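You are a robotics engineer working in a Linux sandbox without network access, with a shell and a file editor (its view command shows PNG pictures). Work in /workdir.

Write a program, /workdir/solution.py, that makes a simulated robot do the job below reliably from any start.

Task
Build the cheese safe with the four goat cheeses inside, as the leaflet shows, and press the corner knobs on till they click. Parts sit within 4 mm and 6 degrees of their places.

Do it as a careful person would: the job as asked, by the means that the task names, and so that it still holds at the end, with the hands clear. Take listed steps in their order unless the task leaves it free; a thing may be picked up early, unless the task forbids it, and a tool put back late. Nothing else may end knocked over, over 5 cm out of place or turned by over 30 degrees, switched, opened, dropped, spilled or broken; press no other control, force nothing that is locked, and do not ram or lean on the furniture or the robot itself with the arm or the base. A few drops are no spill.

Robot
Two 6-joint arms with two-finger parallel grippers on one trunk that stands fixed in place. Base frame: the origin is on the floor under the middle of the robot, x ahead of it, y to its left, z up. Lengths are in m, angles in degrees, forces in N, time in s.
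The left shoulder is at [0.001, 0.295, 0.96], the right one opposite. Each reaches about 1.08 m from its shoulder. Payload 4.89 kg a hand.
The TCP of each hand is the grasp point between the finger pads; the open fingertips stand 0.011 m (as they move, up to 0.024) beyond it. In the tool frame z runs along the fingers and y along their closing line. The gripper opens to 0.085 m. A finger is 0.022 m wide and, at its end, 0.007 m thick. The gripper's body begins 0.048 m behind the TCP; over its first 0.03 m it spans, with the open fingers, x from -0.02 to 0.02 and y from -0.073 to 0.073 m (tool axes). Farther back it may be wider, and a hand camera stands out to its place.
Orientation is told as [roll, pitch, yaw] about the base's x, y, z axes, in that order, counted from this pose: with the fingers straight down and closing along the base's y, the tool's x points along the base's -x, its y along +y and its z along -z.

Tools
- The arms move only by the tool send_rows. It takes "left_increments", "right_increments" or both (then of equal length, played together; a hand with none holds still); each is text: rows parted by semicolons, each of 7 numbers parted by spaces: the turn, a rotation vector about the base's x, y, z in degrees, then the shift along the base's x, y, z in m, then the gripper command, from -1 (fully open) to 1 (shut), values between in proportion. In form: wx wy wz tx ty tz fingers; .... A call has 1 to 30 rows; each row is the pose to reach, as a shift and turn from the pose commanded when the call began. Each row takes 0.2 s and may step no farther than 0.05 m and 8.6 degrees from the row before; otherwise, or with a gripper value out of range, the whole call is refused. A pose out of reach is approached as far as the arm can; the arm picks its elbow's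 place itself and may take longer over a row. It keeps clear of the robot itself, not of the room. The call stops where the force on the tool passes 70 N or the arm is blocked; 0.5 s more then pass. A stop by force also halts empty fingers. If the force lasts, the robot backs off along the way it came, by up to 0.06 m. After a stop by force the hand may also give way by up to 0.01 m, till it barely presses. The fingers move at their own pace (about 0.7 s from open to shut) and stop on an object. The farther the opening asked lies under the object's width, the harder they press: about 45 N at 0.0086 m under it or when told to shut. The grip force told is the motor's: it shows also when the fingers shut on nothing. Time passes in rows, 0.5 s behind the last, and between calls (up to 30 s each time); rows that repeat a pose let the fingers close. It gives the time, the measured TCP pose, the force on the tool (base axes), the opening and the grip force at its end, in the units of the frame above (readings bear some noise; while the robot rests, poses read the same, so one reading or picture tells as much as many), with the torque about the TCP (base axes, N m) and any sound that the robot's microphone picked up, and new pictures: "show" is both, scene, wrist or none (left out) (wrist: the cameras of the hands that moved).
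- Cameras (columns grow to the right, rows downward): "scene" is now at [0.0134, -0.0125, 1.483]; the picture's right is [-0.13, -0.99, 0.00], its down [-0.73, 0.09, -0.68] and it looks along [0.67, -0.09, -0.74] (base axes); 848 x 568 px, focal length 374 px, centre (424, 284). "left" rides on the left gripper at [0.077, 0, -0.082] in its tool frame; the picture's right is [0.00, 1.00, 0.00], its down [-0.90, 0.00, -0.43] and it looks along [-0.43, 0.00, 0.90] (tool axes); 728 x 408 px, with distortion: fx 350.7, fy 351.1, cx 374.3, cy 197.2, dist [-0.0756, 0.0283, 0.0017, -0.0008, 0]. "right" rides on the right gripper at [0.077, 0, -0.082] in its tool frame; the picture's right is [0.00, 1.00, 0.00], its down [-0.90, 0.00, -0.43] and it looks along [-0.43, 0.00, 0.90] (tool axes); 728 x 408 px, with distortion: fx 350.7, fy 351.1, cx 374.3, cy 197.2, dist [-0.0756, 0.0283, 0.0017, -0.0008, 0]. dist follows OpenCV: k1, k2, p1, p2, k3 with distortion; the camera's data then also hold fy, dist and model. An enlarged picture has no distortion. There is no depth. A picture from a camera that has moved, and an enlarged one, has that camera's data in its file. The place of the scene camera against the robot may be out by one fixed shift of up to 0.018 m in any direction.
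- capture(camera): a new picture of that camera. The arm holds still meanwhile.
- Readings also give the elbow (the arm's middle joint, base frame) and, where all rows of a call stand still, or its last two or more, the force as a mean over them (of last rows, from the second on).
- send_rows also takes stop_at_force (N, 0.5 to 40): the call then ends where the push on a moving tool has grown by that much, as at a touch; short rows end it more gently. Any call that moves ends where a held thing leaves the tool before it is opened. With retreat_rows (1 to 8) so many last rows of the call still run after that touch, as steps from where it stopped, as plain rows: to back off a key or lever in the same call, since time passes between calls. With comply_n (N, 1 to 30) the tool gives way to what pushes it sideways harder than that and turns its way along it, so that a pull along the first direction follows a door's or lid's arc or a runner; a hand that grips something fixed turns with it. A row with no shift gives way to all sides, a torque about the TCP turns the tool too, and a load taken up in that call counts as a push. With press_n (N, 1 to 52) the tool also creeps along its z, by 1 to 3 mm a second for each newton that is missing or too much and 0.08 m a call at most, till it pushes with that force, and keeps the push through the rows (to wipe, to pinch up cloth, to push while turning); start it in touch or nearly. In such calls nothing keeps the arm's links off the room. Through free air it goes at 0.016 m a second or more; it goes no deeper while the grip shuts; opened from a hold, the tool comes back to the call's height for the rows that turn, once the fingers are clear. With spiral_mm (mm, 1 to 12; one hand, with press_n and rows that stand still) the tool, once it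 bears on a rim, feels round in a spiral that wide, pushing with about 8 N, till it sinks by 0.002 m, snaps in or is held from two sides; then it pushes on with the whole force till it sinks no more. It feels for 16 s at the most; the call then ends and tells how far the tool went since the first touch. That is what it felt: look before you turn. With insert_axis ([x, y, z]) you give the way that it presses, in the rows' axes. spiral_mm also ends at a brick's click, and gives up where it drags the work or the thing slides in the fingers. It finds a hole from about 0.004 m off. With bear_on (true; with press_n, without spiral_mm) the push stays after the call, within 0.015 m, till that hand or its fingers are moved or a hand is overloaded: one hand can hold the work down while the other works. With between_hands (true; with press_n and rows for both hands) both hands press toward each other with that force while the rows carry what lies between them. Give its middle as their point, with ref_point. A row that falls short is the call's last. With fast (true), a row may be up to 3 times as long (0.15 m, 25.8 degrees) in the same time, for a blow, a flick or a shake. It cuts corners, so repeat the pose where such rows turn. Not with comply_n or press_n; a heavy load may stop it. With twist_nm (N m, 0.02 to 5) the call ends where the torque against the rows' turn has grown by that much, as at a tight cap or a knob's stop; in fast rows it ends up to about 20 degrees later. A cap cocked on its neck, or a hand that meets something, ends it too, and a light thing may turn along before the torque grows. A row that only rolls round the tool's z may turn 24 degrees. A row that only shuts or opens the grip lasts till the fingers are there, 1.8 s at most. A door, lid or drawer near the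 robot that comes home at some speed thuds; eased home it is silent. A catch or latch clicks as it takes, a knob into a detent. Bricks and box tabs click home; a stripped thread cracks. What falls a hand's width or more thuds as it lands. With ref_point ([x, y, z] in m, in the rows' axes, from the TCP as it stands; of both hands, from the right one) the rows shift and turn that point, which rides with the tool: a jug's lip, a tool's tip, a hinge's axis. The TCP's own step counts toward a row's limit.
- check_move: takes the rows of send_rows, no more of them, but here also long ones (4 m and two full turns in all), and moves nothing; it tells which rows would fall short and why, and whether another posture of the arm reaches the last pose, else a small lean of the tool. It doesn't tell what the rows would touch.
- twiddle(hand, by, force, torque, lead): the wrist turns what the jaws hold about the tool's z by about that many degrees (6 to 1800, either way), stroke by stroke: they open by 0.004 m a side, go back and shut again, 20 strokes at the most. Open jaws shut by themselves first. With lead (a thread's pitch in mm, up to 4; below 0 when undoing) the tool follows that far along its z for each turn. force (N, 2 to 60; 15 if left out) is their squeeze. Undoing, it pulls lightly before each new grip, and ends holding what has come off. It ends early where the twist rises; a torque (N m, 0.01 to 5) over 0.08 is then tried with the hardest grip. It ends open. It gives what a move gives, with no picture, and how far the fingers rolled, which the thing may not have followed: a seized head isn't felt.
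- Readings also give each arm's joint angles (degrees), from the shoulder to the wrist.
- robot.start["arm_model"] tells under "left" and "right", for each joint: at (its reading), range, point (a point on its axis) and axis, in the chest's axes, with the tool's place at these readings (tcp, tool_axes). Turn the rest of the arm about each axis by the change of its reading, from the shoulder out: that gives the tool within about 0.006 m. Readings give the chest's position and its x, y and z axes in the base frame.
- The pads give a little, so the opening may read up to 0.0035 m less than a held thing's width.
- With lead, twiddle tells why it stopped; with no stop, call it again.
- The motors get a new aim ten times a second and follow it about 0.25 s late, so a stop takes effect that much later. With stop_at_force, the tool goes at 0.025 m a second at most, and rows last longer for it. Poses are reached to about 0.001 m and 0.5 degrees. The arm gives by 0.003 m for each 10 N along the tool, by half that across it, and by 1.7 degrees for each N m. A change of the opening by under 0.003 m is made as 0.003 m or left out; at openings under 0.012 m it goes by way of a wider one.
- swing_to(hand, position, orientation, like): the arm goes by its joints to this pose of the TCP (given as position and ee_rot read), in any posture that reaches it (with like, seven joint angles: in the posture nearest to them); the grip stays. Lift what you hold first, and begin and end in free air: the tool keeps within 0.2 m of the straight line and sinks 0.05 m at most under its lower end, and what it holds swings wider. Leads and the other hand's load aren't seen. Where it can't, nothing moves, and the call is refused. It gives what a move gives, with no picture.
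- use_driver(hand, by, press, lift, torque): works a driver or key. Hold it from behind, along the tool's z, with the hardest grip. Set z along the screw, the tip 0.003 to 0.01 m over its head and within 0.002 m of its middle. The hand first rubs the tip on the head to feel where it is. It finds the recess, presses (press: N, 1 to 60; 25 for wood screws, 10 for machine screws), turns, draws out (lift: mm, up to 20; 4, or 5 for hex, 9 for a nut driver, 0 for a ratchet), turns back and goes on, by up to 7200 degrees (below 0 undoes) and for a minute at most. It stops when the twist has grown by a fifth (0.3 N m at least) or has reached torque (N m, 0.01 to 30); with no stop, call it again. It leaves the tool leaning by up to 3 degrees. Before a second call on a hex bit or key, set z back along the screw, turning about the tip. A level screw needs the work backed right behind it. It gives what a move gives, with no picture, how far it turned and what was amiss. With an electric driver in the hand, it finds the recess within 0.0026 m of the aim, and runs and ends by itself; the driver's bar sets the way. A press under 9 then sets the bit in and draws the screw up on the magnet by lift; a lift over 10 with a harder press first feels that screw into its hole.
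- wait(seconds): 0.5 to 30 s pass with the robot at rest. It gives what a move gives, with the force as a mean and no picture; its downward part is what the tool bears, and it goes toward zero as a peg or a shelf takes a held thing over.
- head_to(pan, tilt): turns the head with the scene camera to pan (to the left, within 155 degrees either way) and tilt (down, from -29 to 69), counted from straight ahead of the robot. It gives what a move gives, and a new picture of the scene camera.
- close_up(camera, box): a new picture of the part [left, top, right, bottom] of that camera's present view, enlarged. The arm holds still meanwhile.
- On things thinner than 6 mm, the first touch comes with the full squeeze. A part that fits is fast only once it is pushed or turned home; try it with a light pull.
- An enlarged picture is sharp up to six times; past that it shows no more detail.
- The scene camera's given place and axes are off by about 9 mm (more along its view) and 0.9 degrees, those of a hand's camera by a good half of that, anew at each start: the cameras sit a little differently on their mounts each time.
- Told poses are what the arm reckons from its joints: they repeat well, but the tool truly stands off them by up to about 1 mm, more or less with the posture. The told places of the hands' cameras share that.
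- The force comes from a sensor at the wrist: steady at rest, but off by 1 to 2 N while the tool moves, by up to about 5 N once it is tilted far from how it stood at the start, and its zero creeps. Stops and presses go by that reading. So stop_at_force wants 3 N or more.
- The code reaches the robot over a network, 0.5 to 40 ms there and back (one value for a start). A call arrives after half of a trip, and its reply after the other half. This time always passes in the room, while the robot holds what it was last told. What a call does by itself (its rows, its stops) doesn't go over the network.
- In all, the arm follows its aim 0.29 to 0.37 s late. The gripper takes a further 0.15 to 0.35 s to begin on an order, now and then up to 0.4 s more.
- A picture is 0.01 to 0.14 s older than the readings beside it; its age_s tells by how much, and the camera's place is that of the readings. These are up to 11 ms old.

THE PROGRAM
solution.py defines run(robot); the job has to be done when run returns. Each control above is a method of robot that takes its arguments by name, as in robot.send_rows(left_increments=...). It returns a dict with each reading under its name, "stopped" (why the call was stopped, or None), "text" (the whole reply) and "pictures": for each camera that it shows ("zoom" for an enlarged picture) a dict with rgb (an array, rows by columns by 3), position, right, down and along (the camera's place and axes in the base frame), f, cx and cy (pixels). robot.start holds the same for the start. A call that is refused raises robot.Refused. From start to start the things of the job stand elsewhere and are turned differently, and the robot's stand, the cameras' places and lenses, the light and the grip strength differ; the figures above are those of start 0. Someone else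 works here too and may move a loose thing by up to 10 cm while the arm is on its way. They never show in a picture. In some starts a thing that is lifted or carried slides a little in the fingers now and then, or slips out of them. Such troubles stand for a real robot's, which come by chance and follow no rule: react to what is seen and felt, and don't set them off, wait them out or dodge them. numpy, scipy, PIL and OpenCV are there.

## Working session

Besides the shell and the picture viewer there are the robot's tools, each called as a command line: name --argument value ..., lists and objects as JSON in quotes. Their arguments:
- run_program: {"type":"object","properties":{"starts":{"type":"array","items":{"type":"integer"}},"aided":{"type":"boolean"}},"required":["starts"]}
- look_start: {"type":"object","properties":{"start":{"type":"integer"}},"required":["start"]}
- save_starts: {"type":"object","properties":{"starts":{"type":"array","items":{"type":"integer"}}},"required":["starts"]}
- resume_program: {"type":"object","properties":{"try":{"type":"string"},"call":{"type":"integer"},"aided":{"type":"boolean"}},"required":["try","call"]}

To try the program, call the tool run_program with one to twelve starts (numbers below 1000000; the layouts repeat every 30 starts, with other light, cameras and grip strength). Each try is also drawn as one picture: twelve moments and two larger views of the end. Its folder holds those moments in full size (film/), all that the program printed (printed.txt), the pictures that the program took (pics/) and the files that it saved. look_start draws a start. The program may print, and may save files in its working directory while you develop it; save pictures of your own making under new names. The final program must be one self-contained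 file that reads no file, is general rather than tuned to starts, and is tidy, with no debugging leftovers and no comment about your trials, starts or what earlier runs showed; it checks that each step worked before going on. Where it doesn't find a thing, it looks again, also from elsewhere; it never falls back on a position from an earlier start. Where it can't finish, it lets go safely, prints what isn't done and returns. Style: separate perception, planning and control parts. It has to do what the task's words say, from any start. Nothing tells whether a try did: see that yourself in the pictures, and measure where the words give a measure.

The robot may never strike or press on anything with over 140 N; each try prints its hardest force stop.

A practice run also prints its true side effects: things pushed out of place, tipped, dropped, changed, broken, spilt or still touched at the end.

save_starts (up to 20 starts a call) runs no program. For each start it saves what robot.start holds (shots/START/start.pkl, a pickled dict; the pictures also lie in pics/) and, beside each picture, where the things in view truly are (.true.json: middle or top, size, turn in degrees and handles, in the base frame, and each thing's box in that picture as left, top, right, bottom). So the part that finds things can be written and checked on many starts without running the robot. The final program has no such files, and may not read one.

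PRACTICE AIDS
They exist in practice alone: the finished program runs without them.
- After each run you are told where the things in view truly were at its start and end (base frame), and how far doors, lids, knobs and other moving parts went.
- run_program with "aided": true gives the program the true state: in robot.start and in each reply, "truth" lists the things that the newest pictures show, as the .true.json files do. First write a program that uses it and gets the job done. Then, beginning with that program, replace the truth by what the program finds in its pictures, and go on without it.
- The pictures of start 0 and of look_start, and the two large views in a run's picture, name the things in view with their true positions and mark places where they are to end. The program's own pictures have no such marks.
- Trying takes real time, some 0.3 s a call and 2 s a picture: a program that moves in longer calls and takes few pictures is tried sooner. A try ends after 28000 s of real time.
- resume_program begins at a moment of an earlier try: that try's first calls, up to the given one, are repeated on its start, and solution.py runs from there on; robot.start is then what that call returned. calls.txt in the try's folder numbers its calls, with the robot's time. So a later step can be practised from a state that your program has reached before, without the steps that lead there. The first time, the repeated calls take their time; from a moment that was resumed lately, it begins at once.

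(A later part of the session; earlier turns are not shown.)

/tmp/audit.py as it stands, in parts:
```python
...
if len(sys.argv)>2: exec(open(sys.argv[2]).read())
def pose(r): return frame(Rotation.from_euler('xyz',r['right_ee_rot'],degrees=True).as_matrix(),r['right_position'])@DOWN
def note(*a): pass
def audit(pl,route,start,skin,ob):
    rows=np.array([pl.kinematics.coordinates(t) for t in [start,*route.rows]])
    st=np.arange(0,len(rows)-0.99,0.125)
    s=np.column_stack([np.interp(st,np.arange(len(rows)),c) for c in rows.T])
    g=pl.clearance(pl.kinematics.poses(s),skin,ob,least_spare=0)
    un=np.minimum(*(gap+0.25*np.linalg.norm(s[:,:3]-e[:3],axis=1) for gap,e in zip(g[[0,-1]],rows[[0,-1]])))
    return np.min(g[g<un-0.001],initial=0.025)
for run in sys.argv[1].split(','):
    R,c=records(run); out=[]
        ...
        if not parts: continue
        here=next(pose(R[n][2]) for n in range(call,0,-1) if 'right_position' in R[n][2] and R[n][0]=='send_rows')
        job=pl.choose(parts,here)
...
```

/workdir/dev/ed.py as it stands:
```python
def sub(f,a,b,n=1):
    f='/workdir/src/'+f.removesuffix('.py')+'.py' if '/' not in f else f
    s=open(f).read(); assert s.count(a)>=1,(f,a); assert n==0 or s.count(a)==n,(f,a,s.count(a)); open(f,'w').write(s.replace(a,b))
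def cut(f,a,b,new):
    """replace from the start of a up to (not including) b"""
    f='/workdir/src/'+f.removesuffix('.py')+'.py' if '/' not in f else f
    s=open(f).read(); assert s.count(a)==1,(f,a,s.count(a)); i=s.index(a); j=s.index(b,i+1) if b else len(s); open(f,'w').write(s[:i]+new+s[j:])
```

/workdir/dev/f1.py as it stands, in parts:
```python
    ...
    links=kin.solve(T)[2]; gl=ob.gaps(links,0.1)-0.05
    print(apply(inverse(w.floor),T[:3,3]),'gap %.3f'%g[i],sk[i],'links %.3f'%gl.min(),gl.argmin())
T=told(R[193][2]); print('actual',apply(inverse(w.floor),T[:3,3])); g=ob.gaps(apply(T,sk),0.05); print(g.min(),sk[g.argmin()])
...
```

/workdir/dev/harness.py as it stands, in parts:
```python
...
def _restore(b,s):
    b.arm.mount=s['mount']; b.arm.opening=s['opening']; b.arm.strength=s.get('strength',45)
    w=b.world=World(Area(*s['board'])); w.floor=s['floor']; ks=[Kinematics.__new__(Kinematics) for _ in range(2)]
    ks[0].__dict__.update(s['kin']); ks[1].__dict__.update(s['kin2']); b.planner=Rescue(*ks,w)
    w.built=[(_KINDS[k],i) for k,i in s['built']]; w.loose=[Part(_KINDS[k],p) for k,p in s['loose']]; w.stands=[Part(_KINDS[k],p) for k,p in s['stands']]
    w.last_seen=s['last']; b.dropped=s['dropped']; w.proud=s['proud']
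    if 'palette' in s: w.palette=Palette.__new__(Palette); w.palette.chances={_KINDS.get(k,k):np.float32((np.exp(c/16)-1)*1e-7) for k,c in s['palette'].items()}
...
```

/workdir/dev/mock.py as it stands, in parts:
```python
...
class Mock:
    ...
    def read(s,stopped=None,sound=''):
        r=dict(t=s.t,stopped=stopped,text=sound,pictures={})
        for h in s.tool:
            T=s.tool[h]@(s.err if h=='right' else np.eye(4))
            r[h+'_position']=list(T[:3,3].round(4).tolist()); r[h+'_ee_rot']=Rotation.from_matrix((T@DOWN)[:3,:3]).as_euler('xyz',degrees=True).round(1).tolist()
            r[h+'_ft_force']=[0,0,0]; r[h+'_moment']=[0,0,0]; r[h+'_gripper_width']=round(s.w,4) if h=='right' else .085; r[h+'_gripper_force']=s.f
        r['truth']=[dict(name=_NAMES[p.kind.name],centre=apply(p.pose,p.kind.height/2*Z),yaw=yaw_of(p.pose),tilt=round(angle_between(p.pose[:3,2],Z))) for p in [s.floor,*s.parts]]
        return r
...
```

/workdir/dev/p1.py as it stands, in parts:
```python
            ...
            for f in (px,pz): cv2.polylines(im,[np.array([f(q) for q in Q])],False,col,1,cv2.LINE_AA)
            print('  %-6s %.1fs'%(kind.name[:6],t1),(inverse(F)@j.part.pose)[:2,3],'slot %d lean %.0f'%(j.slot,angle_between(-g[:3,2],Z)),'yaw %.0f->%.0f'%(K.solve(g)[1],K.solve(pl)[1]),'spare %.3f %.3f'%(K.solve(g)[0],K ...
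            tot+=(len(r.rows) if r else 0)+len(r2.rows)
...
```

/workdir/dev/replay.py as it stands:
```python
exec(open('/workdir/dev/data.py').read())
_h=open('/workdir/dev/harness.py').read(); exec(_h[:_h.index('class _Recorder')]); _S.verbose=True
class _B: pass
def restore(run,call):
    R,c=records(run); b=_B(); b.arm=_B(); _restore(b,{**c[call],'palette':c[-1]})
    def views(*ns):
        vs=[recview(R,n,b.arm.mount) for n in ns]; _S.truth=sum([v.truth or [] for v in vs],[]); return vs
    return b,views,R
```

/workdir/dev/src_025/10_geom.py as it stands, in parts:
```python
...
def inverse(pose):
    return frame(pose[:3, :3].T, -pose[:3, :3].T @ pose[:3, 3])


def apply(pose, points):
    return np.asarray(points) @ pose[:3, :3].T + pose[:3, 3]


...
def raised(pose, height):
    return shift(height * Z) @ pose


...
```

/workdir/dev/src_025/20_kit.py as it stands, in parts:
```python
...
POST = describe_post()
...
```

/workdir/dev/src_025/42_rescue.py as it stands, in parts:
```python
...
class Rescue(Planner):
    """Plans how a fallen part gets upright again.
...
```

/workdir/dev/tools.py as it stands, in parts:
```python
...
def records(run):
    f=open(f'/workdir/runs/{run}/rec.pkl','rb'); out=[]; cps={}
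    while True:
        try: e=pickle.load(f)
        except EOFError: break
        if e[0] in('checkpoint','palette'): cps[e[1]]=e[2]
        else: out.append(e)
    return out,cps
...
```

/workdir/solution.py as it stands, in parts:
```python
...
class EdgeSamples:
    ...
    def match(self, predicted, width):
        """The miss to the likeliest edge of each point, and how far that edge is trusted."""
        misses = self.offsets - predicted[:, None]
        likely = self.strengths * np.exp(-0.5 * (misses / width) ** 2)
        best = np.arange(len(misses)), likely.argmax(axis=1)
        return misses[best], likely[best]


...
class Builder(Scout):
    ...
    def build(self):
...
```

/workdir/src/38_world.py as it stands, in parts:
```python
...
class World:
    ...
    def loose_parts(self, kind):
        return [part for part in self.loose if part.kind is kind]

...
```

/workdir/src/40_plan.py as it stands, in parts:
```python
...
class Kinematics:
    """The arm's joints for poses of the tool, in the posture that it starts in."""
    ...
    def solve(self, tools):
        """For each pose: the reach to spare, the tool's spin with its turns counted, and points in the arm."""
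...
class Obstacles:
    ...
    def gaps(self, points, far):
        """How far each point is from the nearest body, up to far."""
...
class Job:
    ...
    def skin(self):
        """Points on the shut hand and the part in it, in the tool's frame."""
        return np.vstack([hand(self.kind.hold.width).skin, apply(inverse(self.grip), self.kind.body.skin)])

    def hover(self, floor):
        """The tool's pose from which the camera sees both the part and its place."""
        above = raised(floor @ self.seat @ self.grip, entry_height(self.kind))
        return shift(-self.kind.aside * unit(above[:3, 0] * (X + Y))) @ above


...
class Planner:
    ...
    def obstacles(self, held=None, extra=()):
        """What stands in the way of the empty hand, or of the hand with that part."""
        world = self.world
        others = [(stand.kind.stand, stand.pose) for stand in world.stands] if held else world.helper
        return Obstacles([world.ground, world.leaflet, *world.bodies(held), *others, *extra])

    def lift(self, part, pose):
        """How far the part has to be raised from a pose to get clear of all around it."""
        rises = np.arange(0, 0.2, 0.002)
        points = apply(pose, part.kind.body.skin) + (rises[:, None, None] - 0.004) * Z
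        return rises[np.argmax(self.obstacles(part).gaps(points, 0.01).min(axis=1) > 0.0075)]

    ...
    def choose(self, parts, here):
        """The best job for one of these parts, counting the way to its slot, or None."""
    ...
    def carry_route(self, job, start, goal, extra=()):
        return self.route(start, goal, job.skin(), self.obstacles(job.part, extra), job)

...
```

```bash
cd /workdir; grep -v "^   #" runs/025_start399/log.txt | cut -c1-200 | awk '/built 5/,/built 8/' | grep -v option
```

```text
== call 73 t 148 cpu 46 built 5
  job post 1 0 0 10 127.3288
  job post 1 0 90 5 129.6046
  job post 1 0 270 -5 130.4755
  job post 0 0 0 15 138.6492
  facings post [125, 119, 165, 159] False
  facings post [130, 117, 165, 158] False
  found post 0 0.7566 801.0 1
 loose post q 0.76/801 (0.0 0.3 -0.1 mm; 0.0 0.0 179.4) 
  job post 0 0 180 0 93.6822
  job post 0 0 0 0 93.7392
  job post 0 0 90 0 94.1854
  job post 2 0 270 5 101.9069
  facings post [237, 168, 179, 233] False
 loose post q 0.93/621 (-0.7 -0.6 0.1 mm; 0.0 0.0 -0.1) 
 held post q 0.84/881 vs grip (0.7 -0.2 0.0 mm; -0.0 -0.5 -0.2) 
 safe q 1.00/802  part vs seat (1.5 0.6 31.5 mm; -0.2 -0.4 -0.4)
  gap post (0, 0) 0.0009
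 placed post 0 q 0.95/570 (-0.0 -0.2 0.2 mm; -0.1 -0.0 -0.1) 
== call 84 t 173 cpu 51 built 6
  job post 2 0 0 -10 98.599
  job post 2 0 270 5 106.3921
  facings post [59, 125, 165, 109] False
 loose post q 0.93/441 (0.7 0.6 0.0 mm; 0.0 0.0 179.5) 
  job post 1 0 90 5 130.0462
  job post 1 0 0 10 133.9076
  job post 1 0 270 -5 134.2671
  job post 3 0 180 -5 154.1168
  facings post [186, 214, 100, 80] False
 loose post q 0.87/669 (0.5 0.6 -0.0 mm; 0.0 0.0 89.6) 
  job post 2 0 270 10 129.8301
  job post 1 0 90 5 153.8745
  facings post [34, -9, 117, 171] False
  facings post [34, -6, 117, 171] False
  found post 11 0.7851 726.0 1
 loose post q 0.79/726 (-0.8 -0.7 0.1 mm; 0.0 0.0 -90.3) 
  job post 1 0 0 10 125.768
  job post 1 0 270 -5 129.4679
  job post 1 0 90 10 135.1625
  job post 3 0 0 5 154.16
  facings post [195, 157, 93, 126] False
 loose post q 0.86/633 (-0.7 -0.7 0.0 mm; 0.0 0.0 0.8) 
 held post q 0.81/876 vs grip (-0.1 0.9 -0.4 mm; 0.3 -0.0 0.1) 
 safe q 1.00/677  part vs seat (-0.9 1.7 30.8 mm; 0.3 0.0 0.1)
  gap post (0, 0) 0.0001
 placed post 0 q 0.00/0 (0.0 0.0 0.0 mm; -0.0 -0.0 0.0) 
 placed post 1 q 0.94/582 (0.0 -0.2 -0.0 mm; -0.1 0.0 0.1) 
== call 99 t 203 cpu 57 built 7
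  job post 3 0 0 5 153.7216
  job post 3 0 90 5 158.0885
  job post 3 0 180 -5 162.7216
  job post 3 0 270 -5 211.9837
  facings post [263, 155, 51, 177] False
 loose post q 0.95/657 (0.8 -0.5 0.1 mm; 0.0 0.0 -0.7) 
 held post q 0.88/767 vs grip (-0.4 0.9 0.3 mm; 0.4 0.3 -0.2) 
 safe q 0.72/1131  part vs seat (-0.8 1.8 31.6 mm; 0.5 0.3 -0.4)
  gap post (0, 0) 0.0004
 placed post 0 q 0.99/900 (-0.1 -0.2 0.4 mm; -0.0 0.0 0.3) 
 placed post 1 q 0.97/312 (-0.4 -0.6 0.0 mm; -0.0 -0.0 0.3) 
 placed post 3 q 0.89/639 (-0.5 0.5 0.6 mm; 0.2 0.1 -0.4) 
== call 108 t 221 cpu 59 built 8
```

```bash
cd /workdir; export OMP_NUM_THREADS=1 OPENBLAS_NUM_THREADS=1; cat > /tmp/t397.py <<'E'
src=open('/tmp/audit.py').read(); import sys; sys.argv=['x','']; exec(src[:src.index('for run in sys.argv')])
run='025_start397'; R,c=records(run)
for call in sorted(k for k in c if k>0):
    b=_B(); b.arm=_B(); _restore(b,{**c[call],'palette':c[-1]}); w=b.world
    if len(w.built)!=6: continue
    pl=Rescue(Kinematics(R[0][2],'right'),Kinematics(R[0][2],'left'),w)
    here=next(pose(R[n][2]) for n in range(call,0,-1) if 'right_position' in R[n][2] and R[n][0]=='send_rows')
    job=pl.choose(w.loose_parts(POST),here)
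    lifted=raised(job.part.pose@job.grip,pl.lift(job.part,job.part.pose))
    r=pl.carry_route(job,lifted,job.hover(w.floor)); ob=pl.obstacles(job.part)
    print(job.slot,r.cost)
    for t in [lifted,*r.rows]:
        sp,_,l=pl.kinematics.solve(t)
        pts=apply(t,job.skin()); g=ob.gaps(pts,0.05)
        print((1000*apply(inverse(w.board.pose),(t@inverse(job.grip))[:3,3])).round(),'spare %.3f'%sp,'skin %.3f'%g.min(),(1000*apply(inverse(w.board.pose),pts[g.argmin()])).round(),'links %.3f'%(ob.gaps(l,0.2)-pl.kinematics.RADII).min())
E
python /tmp/t397.py
```

```text
0 155.45366451953086
[200. -35.  28.] spare 0.057 skin 0.012 [205. -30.  28.] links 0.100
[181. -15.  52.] spare 0.050 skin 0.016 [171. -25.  71.] links 0.100
[162.   4.  75.] spare 0.042 skin 0.018 [172.  12. 101.] links 0.100
[143.  24.  99.] spare 0.033 skin 0.037 [153.  14. 118.] links 0.100
[143.  24.  99.] spare 0.033 skin 0.037 [153.  14. 118.] links 0.100
[106.  15. 102.] spare 0.060 skin 0.030 [116.   5. 121.] links 0.100
[ 69.   7. 106.] spare 0.087 skin 0.043 [ 73.   3. 106.] links 0.100
[ 32.  -1. 110.] spare 0.113 skin 0.017 [ 26.   1. 113.] links 0.100
[ -5. -10. 114.] spare 0.137 skin 0.014 [ -1. -14. 114.] links 0.100
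[-42. -18. 117.] spare 0.161 skin 0.031 [-36. -12. 127.] links 0.100
[-79. -27. 121.] spare 0.183 skin 0.050 [-89. -17. 229.] links 0.100
[-79. -27. 121.] spare 0.183 skin 0.050 [-89. -17. 229.] links 0.100
[-78. -42.  95.] spare 0.206 skin 0.031 [-73. -38.  95.] links 0.100
[-76. -58.  68.] spare 0.228 skin 0.018 [-70. -52.  71.] links 0.100
[-75. -74.  42.] spare 0.250 skin 0.007 [-69. -68.  45.] links 0.100
```

```bash
cd /workdir; cat dev/build.py; cat src/00_head.py; sed -n 1,100p src/10_geom.py; cat src/42_rescue.py
```

```text
"""python dev/build.py final | dev [--resume TRY CALL] [--patch file]"""
import glob,sys,re,pickle,base64,zlib
src=''.join(open(f).read() for f in sorted(glob.glob('/workdir/src/*.py')))
a=sys.argv[1:]
if a[0]=='final':
    src=''.join(l for l in src.splitlines(True) if not re.match(r'\s*note\(',l))
else:
    res=''
    if '--resume' in a:
        i=a.index('--resume'); f=open(f'/workdir/runs/{a[i+1]}/rec.pkl','rb'); st=pal=None
        while True:
            try: e=pickle.load(f)
            except EOFError: break
            if e[0]=='checkpoint' and e[1]==int(a[i+2]): st=e[2]
            if e[0]=='palette': pal=e[2]
        st['palette']=pal
        res=base64.b64encode(zlib.compress(pickle.dumps(st))).decode(); assert st
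    src+=open('/workdir/dev/harness.py').read()+f'\n_RESUME={res!r}\n'
    if '--patch' in a: src+=open(a[a.index('--patch')+1]).read()
compile(src,'solution.py','exec'); open('/workdir/solution.py','w').write(src); print(len(src.splitlines()),'lines')
"""Builds the cheese safe of the leaflet with the right arm; the left one helps to set fallen parts upright.

The program has four parts: geometry (the shapes of the kit and of the hand), perception (finding
and measuring things in pictures), planning (grasps and collision-free paths) and control (moving
the arm and carrying out the leaflet's steps). Lengths are in metres, angles in degrees, forces in
newtons; a pose is a 4 x 4 matrix in the base frame unless its name says otherwise.
"""

import collections
import contextlib
import copy
import functools
import itertools
import re
from dataclasses import dataclass, field, replace

import cv2
import numpy as np
from scipy import ndimage
from scipy.optimize import linear_sum_assignment
from scipy.spatial import ConvexHull
from scipy.spatial.transform import Rotation

# ======================================================================================
# Geometry
# ======================================================================================

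X, Y, Z = np.eye(3)


def unit(vector):
    return vector / np.maximum(np.linalg.norm(vector, axis=-1, keepdims=True), 1e-12)


def dot(first, second):
    return (first * second).sum(axis=-1)


def frame(rotation, position):
    result = np.eye(4)
    result[:3, :3] = rotation
    result[:3, 3] = position
    return result


def shift(vector):
    return frame(np.eye(3), vector)


def turn(rotation_vector):
    return frame(Rotation.from_rotvec(rotation_vector, degrees=True).as_matrix(), (0, 0, 0))


def rigid(pose):
    """The pose without the rounding errors that repeated products would blow up."""
    return frame(Rotation.from_matrix(pose[:3, :3]).as_matrix(), pose[:3, 3])


def inverse(pose):
    return frame(pose[:3, :3].T, -pose[:3, :3].T @ pose[:3, 3])


def apply(pose, points):
    return np.asarray(points) @ pose[:3, :3].T + pose[:3, 3]


def apply_each(poses, points):
    return points @ poses[..., :3, :3].swapaxes(-1, -2) + poses[..., None, :3, 3]


def difference(start, end):
    """The turn and the shift, both about the base's axes, that lead from one pose to another."""
    rotation = Rotation.from_matrix(end[:3, :3] @ start[:3, :3].T)
    return rotation.as_rotvec(degrees=True), end[:3, 3] - start[:3, 3]


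def displaced(pose, rotation_vector, vector):
    return frame(turn(rotation_vector)[:3, :3] @ pose[:3, :3], pose[:3, 3] + vector)


def raised(pose, height):
    return shift(height * Z) @ pose


def at_height(pose, other):
    return raised(pose, other[2, 3] - pose[2, 3])


def yaw_of(pose):
    return np.degrees(np.arctan2(pose[1, 0], pose[0, 0]))


def levelled(pose):
    return shift(pose[:3, 3]) @ turn(yaw_of(pose) * Z)


def distance(first, second):
    return np.linalg.norm(first[:3, 3] - second[:3, 3])


def angle_between(first, second):
    return np.degrees(np.arccos(np.clip(unit(first) @ unit(second), -1, 1)))


def turn_between(first, second):
    return np.linalg.norm(difference(first, second)[0])


def tilt_of(pose):
    return np.degrees(np.arccos(pose[..., 2, 2].clip(-1, 1)))


def about(point, rotation_vector):
    return shift(point) @ turn(rotation_vector) @ shift(-np.asarray(point))


class Solid:
    """The convex hull of some points."""

    def __init__(self, points):
        hull = ConvexHull(points)
        self.corners = hull.points[hull.vertices]
        self.triangles = hull.points[hull.simplices]


def gaps_to(shape, pose, tools, opening):
    """How near the hand comes to a body in each of the tool's poses."""
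    body, skin = Obstacles([(shape, pose)]), hand(opening).skin
    return np.concatenate([body.gaps(apply_each(some, skin), 0.02).min(axis=-1)
                           for some in np.array_split(tools, len(tools) // 1000 + 1)])


@functools.lru_cache(maxsize=None)
def catches(kind):
    """The grips for a fallen part, their slants, their approaches, and how unsafe each is."""
    catch, tip, options = kind.catch, fingertip(kind.hold.width), []
    slants = [(about(tip * Z, skew * X) @ shift(offset * Y), abs(skew) + 8000 * abs(offset))
              for skew in catch.skews for offset in catch.offsets]
    for place, lean, depth in itertools.product(catch.places, catch.leans, catch.depths):
        grip = backed_off(place @ leaning(0, lean), tip - depth)
        lever = np.linalg.norm(place[:3, 3] - kind.shape.centre)
        unsafety = 6000 * (catch.depths[0] - depth) + 300 * lever + (0 if kind.stand else 2 * max(abs(lean) - 60, 0))
        options += [(grip, slant, approach(kind, grip, slant), unsafety + risk) for slant, risk in slants]
    columns = [np.array(column) for column in zip(*options)]
    fitting = gaps_to(kind.body, np.eye(4), columns[2], catch.opening).min(axis=1) > 0
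    return [column[fitting] for column in columns]


TAKING_WAY = 0.085  # the straight way on which the other hand comes and goes


def wide_opening(kind):
    return kind.hold.width + 0.035


@functools.lru_cache(maxsize=None)
def side_grips(kind):
    """The grips, level or from a little above, with which the other hand leaves the top of a part free."""
    tools = np.array([backed_off(place @ leaning(0, lean), fingertip(kind.hold.width) - kind.catch.depths[0])
                      for place in kind.catch.places for lean in kind.catch.leans])
    usual, leans = grips(kind)
    room = [gaps_to(hand(kind.hold.opening), grip, tools, kind.hold.width) for grip in usual[:, leans == 0][:, 0]]
    camera_below = tools[:, 2, 0] < 0
    return tools[camera_below & (np.abs(lean_of(tools) - 75) < 16) & (np.median(room, axis=0) > 0.012)]


@functools.lru_cache(maxsize=None)
def attitudes():
    """The tool spun and leant in all ways, up to nearly level."""
    leans = [0 * X, *(lean * axis for lean in (20, 40, 60, 80) for axis in circle(1, 0, sides=12))]
    return np.array([turn(lean) @ leaning(spin, 0) for lean in leans for spin in range(0, 360, 20)])


NEIGHBOURS = np.array(list(itertools.product((-1, 0, 1), repeat=3)))


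def flood(start, tolls):
    """For each cell of a grid, the length of the shortest way from the start, with the tolls on it."""
    lengths = np.full(tolls.shape, 1e9)
    lengths[start] = 0
    strides = np.linalg.norm(NEIGHBOURS, axis=1).reshape(3, 3, 3)
    for _ in range(max(tolls.shape)):
        lengths = np.minimum(lengths, ndimage.grey_erosion(lengths, structure=-strides) + tolls)
    return lengths


def downhill(lengths, cell):
    """The indices of the cells on the way from this one back to the start of the flood."""
    cells = [cell]
    while lengths[tuple(cells[-1])] > 0:
        around = (cells[-1] + NEIGHBOURS).clip(0, np.subtract(lengths.shape, 1))
        around = around[lengths[tuple(around.T)] < lengths[tuple(cells[-1])]]
        cells.append(around[np.argmin(lengths[tuple(around.T)] + np.linalg.norm(around - cells[-1], axis=1))])
    return tuple(np.transpose(cells))


class Rescue(Planner):
    """Plans how a fallen part gets upright again.

    A squat part is put down on the board the right way up. A tall one is given to the other hand, which holds it
    upright to be taken anew. A panel that lies flat is first dragged out over the edge of the board.
    """

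    DRAG_OPENING = 0.06

    def __init__(self, kinematics, helper_kinematics, world):
        super().__init__(kinematics, world)
        self.helper = Planner(helper_kinematics, world)

    def catch(self, part, pose):
        """The best job that takes a part as it lies at the pose and lets it be set upright, or None."""
        kind, world = part.kind, self.world
        tools, slants, ways, unsafety = catches(kind)
        looks, entries, closings = np.moveaxis(pose @ ways, 1, 0)
        costs = unsafety + 0.5 * lean_of(closings) + self.strain([closings, looks, raised(closings, 0.08)], 61)
        costs += self.distrust(closings)
        ground, bodies = Obstacles([world.ground]), Obstacles([world.leaflet, *world.bodies(part), *world.helper])
        skin = hand(kind.catch.opening).skin
        for stage, points in ((closings, skin), (closings, hand(kind.hold.width).skin), (entries, skin)):
            self.add_crowding(costs, stage, points, ground, 0.002, least=0.0003)
        for stage, wanted in ((closings, 0.008), (entries, 0.008), (looks, 0.014)):
            self.add_crowding(costs, stage, skin, bodies, wanted, least=0.001)
        note("catches", kind.name, int(np.sum(costs < self.IMPOSSIBLE)), costs.min())
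        for index in np.argsort(costs)[:min(np.sum(costs < self.IMPOSSIBLE), 30)]:
            job = Job(part, tools[index], slant=slants[index])
            if (self.meeting(job) if kind.stand else self.rest(job)) is not None:
                note("catch", job, costs[index], closings[index])
                return job
        return None

    def removal(self, part):
        """A job that takes a knob like a ball, to put it down in the open as it lies; or None."""
        upright = shift(part.middle) @ inverse(KNOB.catch.places[0])
        job = self.catch(part, upright) if part.kind is KNOB else None
        return job and replace(job, grip=inverse(part.pose) @ upright @ job.grip, seat=inverse(upright) @ part.pose)

    def rest(self, job):
        """The pose in which the part in hand is best put down, or None."""
        if not job.part.views:
            return job.part.pose
        return self.easiest(job, *(self.free_stands(job) if job.kind.stand else self.clear_places(job)))

    def any_rest(self, job):
        """A pose on a bare spot in which the part hangs under the upright hand, or None."""
        return self.easiest(job, *self.clear_places(replace(job, seat=DOWN @ inverse(job.grip))))

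    def easiest(self, job, poses, costs):
        """Of these poses with their costs, that in which the part in hand is best let go; or None."""
        kind, world = job.kind, self.world
        if not len(poses):
            return None
        tools = poses @ job.grip
        costs += self.strain([tools, backed_off(tools, stand_off(kind)), raised(tools, 0.03)], 61)
        costs += 0.2 * lean_of(tools) + 0.05 * np.abs(self.kinematics.solve(tools)[1])
        costs[np.argsort(costs)[400:]] = self.IMPOSSIBLE
        bodies = Obstacles([world.leaflet, *world.bodies(job.part)])
        for stage in (tools, backed_off(tools, stand_off(kind))):
            self.add_crowding(costs, stage, hand(job.opening).skin, bodies, 0.02, least=0.005)
        return poses[costs.argmin()] if costs.min() < self.IMPOSSIBLE else None

    def free_stands(self, job):
        """The poses of the part in hand in the empty stands of its kind, and their costs."""
        kind, world = job.kind, self.world
        stands = [stand for stand in world.stands if stand.kind is kind and not any(
            world.stands_in(other, stand) for other in world.loose if other is not job.part)]
        poses = [stand.pose @ turn(angle * Z) for stand in stands for angle in range(0, 360, kind.lookalike)]
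        return np.array(poses), np.zeros(len(poses))

    def clear_places(self, job):
        """Poses on bare spots of the board from which the part in hand comes to rest if let go, and their costs."""
        kind, board, bodies = job.kind, self.world.board, Obstacles(self.world.bodies(job.part))
        spots = replace(board, pitch=0.03).grid().reshape(-1, 3)
        inside = -box(board.xs, board.ys, (-1, 1)).gap(apply(inverse(board.pose), spots))
        room = np.minimum(bodies.gaps(spots + 0.005 * Z, 0.2), inside) - kind.half_width
        costs = 100 * np.linalg.norm(spots - job.part.middle, axis=1) - 1500 * np.minimum(room, 0.06)
        best = [index for index in np.argsort(costs)[:16] if room[index] > 0.005]
        options, lying = [], frame(job.seat[:3, :3], (0, 0, 0))
        for tilt in (0, 10, -10, 20, -20, 30, -30):
            pose = turn(tilt * (lying @ job.grip)[:3, 1]) @ lying
            part_low = apply(pose, kind.body.corners)[:, 2].min()
            hand_low = apply(pose @ job.grip, hand(kind.hold.width).corners)[:, 2].min()
            fall = max(part_low - hand_low, 0)
            pose = shift((fall - part_low) * Z - kind.body.middle(pose) * (X + Y)) @ pose
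            options += [(shift(spots[index]) @ turn(spin * Z) @ pose, costs[index] + 3 * abs(tilt) + 4000 * fall)
                        for index in best for spin in range(0, 360, 20) if fall < 0.008]
        options = [option for option in options if bodies.gaps(apply(option[0], kind.body.corners), 0.01).min() > 0.004]
        return np.array([pose for pose, _ in options]), np.array([cost for _, cost in options])

    def meeting_place(self):
        """A point high over that end of the board which is on the other arm's side."""
        board = self.world.board
        return apply(board.pose, (board.xs[0] + 0.14, np.mean(board.ys), 0.29))

    def meeting(self, job):
        """The part's pose and the other hand's grip for handing over the part in hand, or None."""
        kind, takes = job.kind, side_grips(job.kind)
        giving = [(kind.hold.width, job.grip, backed_off(takes, length), wide_opening(kind))
                  for length in (0, 0.03, 0.06)]
        leaving = [(job.opening, backed_off(job.grip, length), takes, kind.hold.width) for length in (0, 0.03)]
        room = np.min([gaps_to(hand(opening), *stage) for opening, *stage in giving + leaving], axis=0)
        takes, room = takes[room > 0.006], room[room > 0.006]
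        if not len(takes):
            return None
        poses = attitudes() @ inverse(job.grip)
        poses[:, :3, 3] = self.meeting_place() - poses[:, :3, :3] @ kind.shape.centre
        givers, takers = poses @ job.grip, poses[:, None] @ takes
        costs = self.ease(self, givers)[:, None] + self.ease(self.helper, takers) + 3000 * (0.02 - room)
        costs += self.helper.distrust(takers)
        costs += 0.3 * np.abs(lean_of(takers) - 70) + (0.3 * lean_of(givers) + 0.1 * tilt_of(poses))[:, None]
        obstacles = self.obstacles(job.part)
        for flat in np.argsort(costs, axis=None)[:min(np.sum(costs < self.IMPOSSIBLE), 60)]:
            i, j = np.unravel_index(flat, costs.shape)
            arm = self.obstacles(job.part, self.kinematics.bodies(givers[i], kind.hold.width)[1:])
            coming = np.array([takers[i, j], backed_off(takers[i, j], TAKING_WAY)])
            if (self.helper.clearance(coming, hand(wide_opening(kind)).skin, arm).min() > 0.015
                    and self.clearance(givers[i:i + 1], job.skin(), obstacles).min() > 0.015):
                note("meeting", costs[i, j], room[j], lean_of(givers[i]), lean_of(takers[i, j]), takes[j][:3, 3])
                return poses[i], takes[j]
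        return None

    @staticmethod
    def ease(planner, tools):
        """How bad each pose is for an arm that is to move about there."""
        spins = planner.kinematics.solve(tools)[1]
        return planner.strain([tools, backed_off(tools, TAKING_WAY)], 101) + 0.1 * np.abs(spins)

    def showing(self, job, here, first_arm):
        """The other hand's route to where it holds its part about upright at the meeting place, or None."""
        upright = [shift(self.meeting_place() - job.kind.shape.centre) @ turn(yaw * Z) @ job.grip
                   for yaw in range(0, 360, 15)]
        tools = np.array([tool @ turn(roll * Z) for tool in upright for roll in (0, 14, -14)])
        costs = self.ease(self.helper, tools) + 5 * tilt_of(tools @ inverse(job.grip))
        costs += [angle_between(tool[:3, 2], here[:3, 2]) for tool in tools]
        costs += [sum(150 * (turn_between(tool, earlier) < 25) for earlier in job.shown) for tool in tools]
        self.helper.add_crowding(costs, tools, job.skin(), self.obstacles(job.part), 0.025, least=0.01)
        best = tools[np.argsort(costs)[:min(np.sum(costs < self.IMPOSSIBLE), 10)]]
        return next(filter(None, (self.helper.carry_route(job, here, tool, first_arm) for tool in best)), None)

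    def drag(self, part):
        """The tool's poses that drag a flat panel to where it can be caught, and its pose there; or None."""
        kind, board = part.kind, self.world.board
        if not kind.gauze or abs(part.pose[2, 1]) < 0.99 or not 0 < part.middle[2] - board.pose[2, 3] < 0.012:
            return None
        bodies = Obstacles([self.world.leaflet, *self.world.bodies(part)])
        middle = apply(inverse(board.pose), part.middle)
        xs, ys = (np.arange(round(100 * (low - at)), round(100 * (high - at))) / 100
                  for (low, high), at in zip((board.xs, board.ys), middle))
        angles = np.arange(-90, 91, 7.5)
        moves = np.tile([about(part.middle, angle * Z) for angle in angles], (len(xs), len(ys), 1, 1, 1))
        moves[..., :3, 3] += xs[:, None, None, None] * board.pose[:3, 0] + ys[:, None, None] * board.pose[:3, 1]
        rim = kind.body.skin[(kind.body.skin[:, 1] > 0.003) & (kind.gauze.gap(kind.body.skin * (X + Z)) > 0.005)]
        gaps = bodies.gaps(apply_each(moves @ part.pose, rim), 0.01).min(axis=-1)
        corners = apply_each(inverse(board.pose) @ moves @ part.pose, kind.body.corners)
        overhangs = box(board.xs, board.ys, (-1, 1)).gap(corners).max(axis=-1)
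        start = tuple(np.abs(values).argmin() for values in (xs, ys, angles))
        tolls = 1e5 * (0.01 - gaps) ** 2 + self.IMPOSSIBLE * (gaps < min(gaps[start] - 0.002, 0.001))
        lengths = flood(start, tolls + 1000 * np.maximum(overhangs - 0.03, 0))
        askew = (angles + yaw_of(inverse(board.pose) @ part.pose) + 45) % 90 - 45
        goals = np.argwhere((np.abs(overhangs - 0.027) < 0.005) & (np.abs(askew) <= 3.75) & (lengths < self.IMPOSSIBLE))
        on_top = backed_off(shift(part.middle + 0.002 * Z) @ attitudes()[:18], fingertip(self.DRAG_OPENING))
        for goal in sorted(map(tuple, goals), key=lambda goal: lengths[goal])[:60:2]:
            tools = moves[downhill(lengths, goal)][::-1, None] @ on_top
            room = self.clearance(tools, hand(self.DRAG_OPENING).skin, bodies).min(axis=0)
            if room.max() > 0.005 and self.catch(part, moves[goal] @ part.pose):
                best = np.argmax(room - 1e-5 * np.abs(self.kinematics.solve(tools[0])[1]))
                return tools[:, best], moves[goal] @ part.pose
        return None
```

```bash
cd /workdir; python - <<'E'
s=open('dev/build.py').read()
s=s.replace("src=''.join(open(f).read() for f in sorted(glob.glob('/workdir/src/*.py')))","src=''.join(open(f).read().strip('\\n')+('\\n\\n' if '00_' in f else '\\n\\n\\n') for f in sorted(glob.glob('/workdir/src/*.py'))).rstrip('\\n')+'\\n'")
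open('dev/build.py','w').write(s)
E
python dev/build.py final; awk 'length>120{print FILENAME": "FNR": "length": "$0}' solution.py; python -m pyflakes solution.py 2>&1 | head; python -m pycodestyle --max-line-length=120 solution.py 2>&1 | head; grep -n "note\b\|note(" solution.py | head; grep -n "^$" -A2 solution.py | awk -F'[-:]' '{print}' | head -0; python - <<'E'
import re
s=open('/workdir/solution.py').read()
print([s[:m.start()].count('\n') for m in re.finditer(r'\n\n\n\n',s)])
L=s.split('\n')
for i,l in enumerate(L):
    if re.match(r'(def |class |@)',l) and not (L[i-1].startswith('@') or (L[i-1]=='' and L[i-2]=='')): print('blank',i+1,l)
E
```

```text
2787 lines
solution.py: 1112: 121:                 nudges = generator.normal(0, stride, (2, *middles.shape)) * (generator.random((2, *middles.shape)) < 0.5)
python3.13: No module named pyflakes
python3.13: No module named pycodestyle
[]
blank 504 class View:
blank 2141 class Mishap(Exception):
```

```bash
cd /workdir; python - <<'E'
exec(open('/workdir/dev/ed.py').read())
sub('36_stray.py','''                nudges = generator.normal(0, stride, (2, *middles.shape)) * (generator.random((2, *middles.shape)) < 0.5)
''','''                nudges = generator.normal(0, stride, (2, *middles.shape))
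                nudges *= generator.random(nudges.shape) < 0.5
''')
E
python dev/build.py final; cat > dev/lint.py <<'E'
import ast,re,collections,builtins
s=open('/workdir/solution.py').read(); t=ast.parse(s)
words=collections.Counter(re.findall(r'[A-Za-z_]\w*',re.sub(r'""".*?"""','',s,flags=re.S)))
for n in ast.walk(t):
    if isinstance(n,(ast.FunctionDef,ast.ClassDef)) and words[n.name]<2 and not n.name.startswith('__') and n.name!='run': print('unused def',n.name)
    if isinstance(n,ast.FunctionDef):
        st={m.id for m in ast.walk(n) if isinstance(m,ast.Name) and isinstance(m.ctx,ast.Store)}|{a.arg for a in n.args.args}
        ld={m.id for m in ast.walk(n) if isinstance(m,ast.Name) and isinstance(m.ctx,ast.Load)}
        for v in st-ld-{'_','self'}: print('unused local',n.name,v)
for n in t.body:
    if isinstance(n,ast.Assign):
        for m in ast.walk(n):
            if isinstance(m,ast.Name) and isinstance(m.ctx,ast.Store) and words[m.id]<2: print('unused global',m.id)
    if isinstance(n,(ast.Import,ast.ImportFrom)):
        for a in n.names:
            if words[(a.asname or a.name)]<2: print('unused import',a.name)
attrs=collections.Counter(m.attr for m in ast.walk(t) if isinstance(m,ast.Attribute) and isinstance(m.ctx,ast.Load))
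for m in ast.walk(t):
    if isinstance(m,ast.Attribute) and isinstance(m.ctx,ast.Store) and not attrs[m.attr]: print('attr never read',m.attr)
defined={m.id for m in ast.walk(t) if isinstance(m,ast.Name) and isinstance(m.ctx,ast.Store)}|{a.arg for m in ast.walk(t) if isinstance(m,ast.arguments) for a in [*m.args,*m.kwonlyargs,*filter(None,[m.vararg,m.kwarg])]}|{m.name for m in ast.walk(t) if isinstance(m,(ast.FunctionDef,ast.ClassDef,ast.ExceptHandler))}|{a.asname or a.name for m in ast.walk(t) if isinstance(m,(ast.Import,ast.ImportFrom)) for a in m.names}|set(dir(builtins))
print('undefined',{m.id for m in ast.walk(t) if isinstance(m,ast.Name)}-defined)
print('long',[i+1 for i,l in enumerate(s.split('\n')) if len(l)>120])
E
python dev/lint.py
```

```text
2788 lines
unused local snap score
undefined set()
long []
```

```bash
cd /workdir; cp -r src dev/src_026; python dev/build.py dev
```

```text
2920 lines
```

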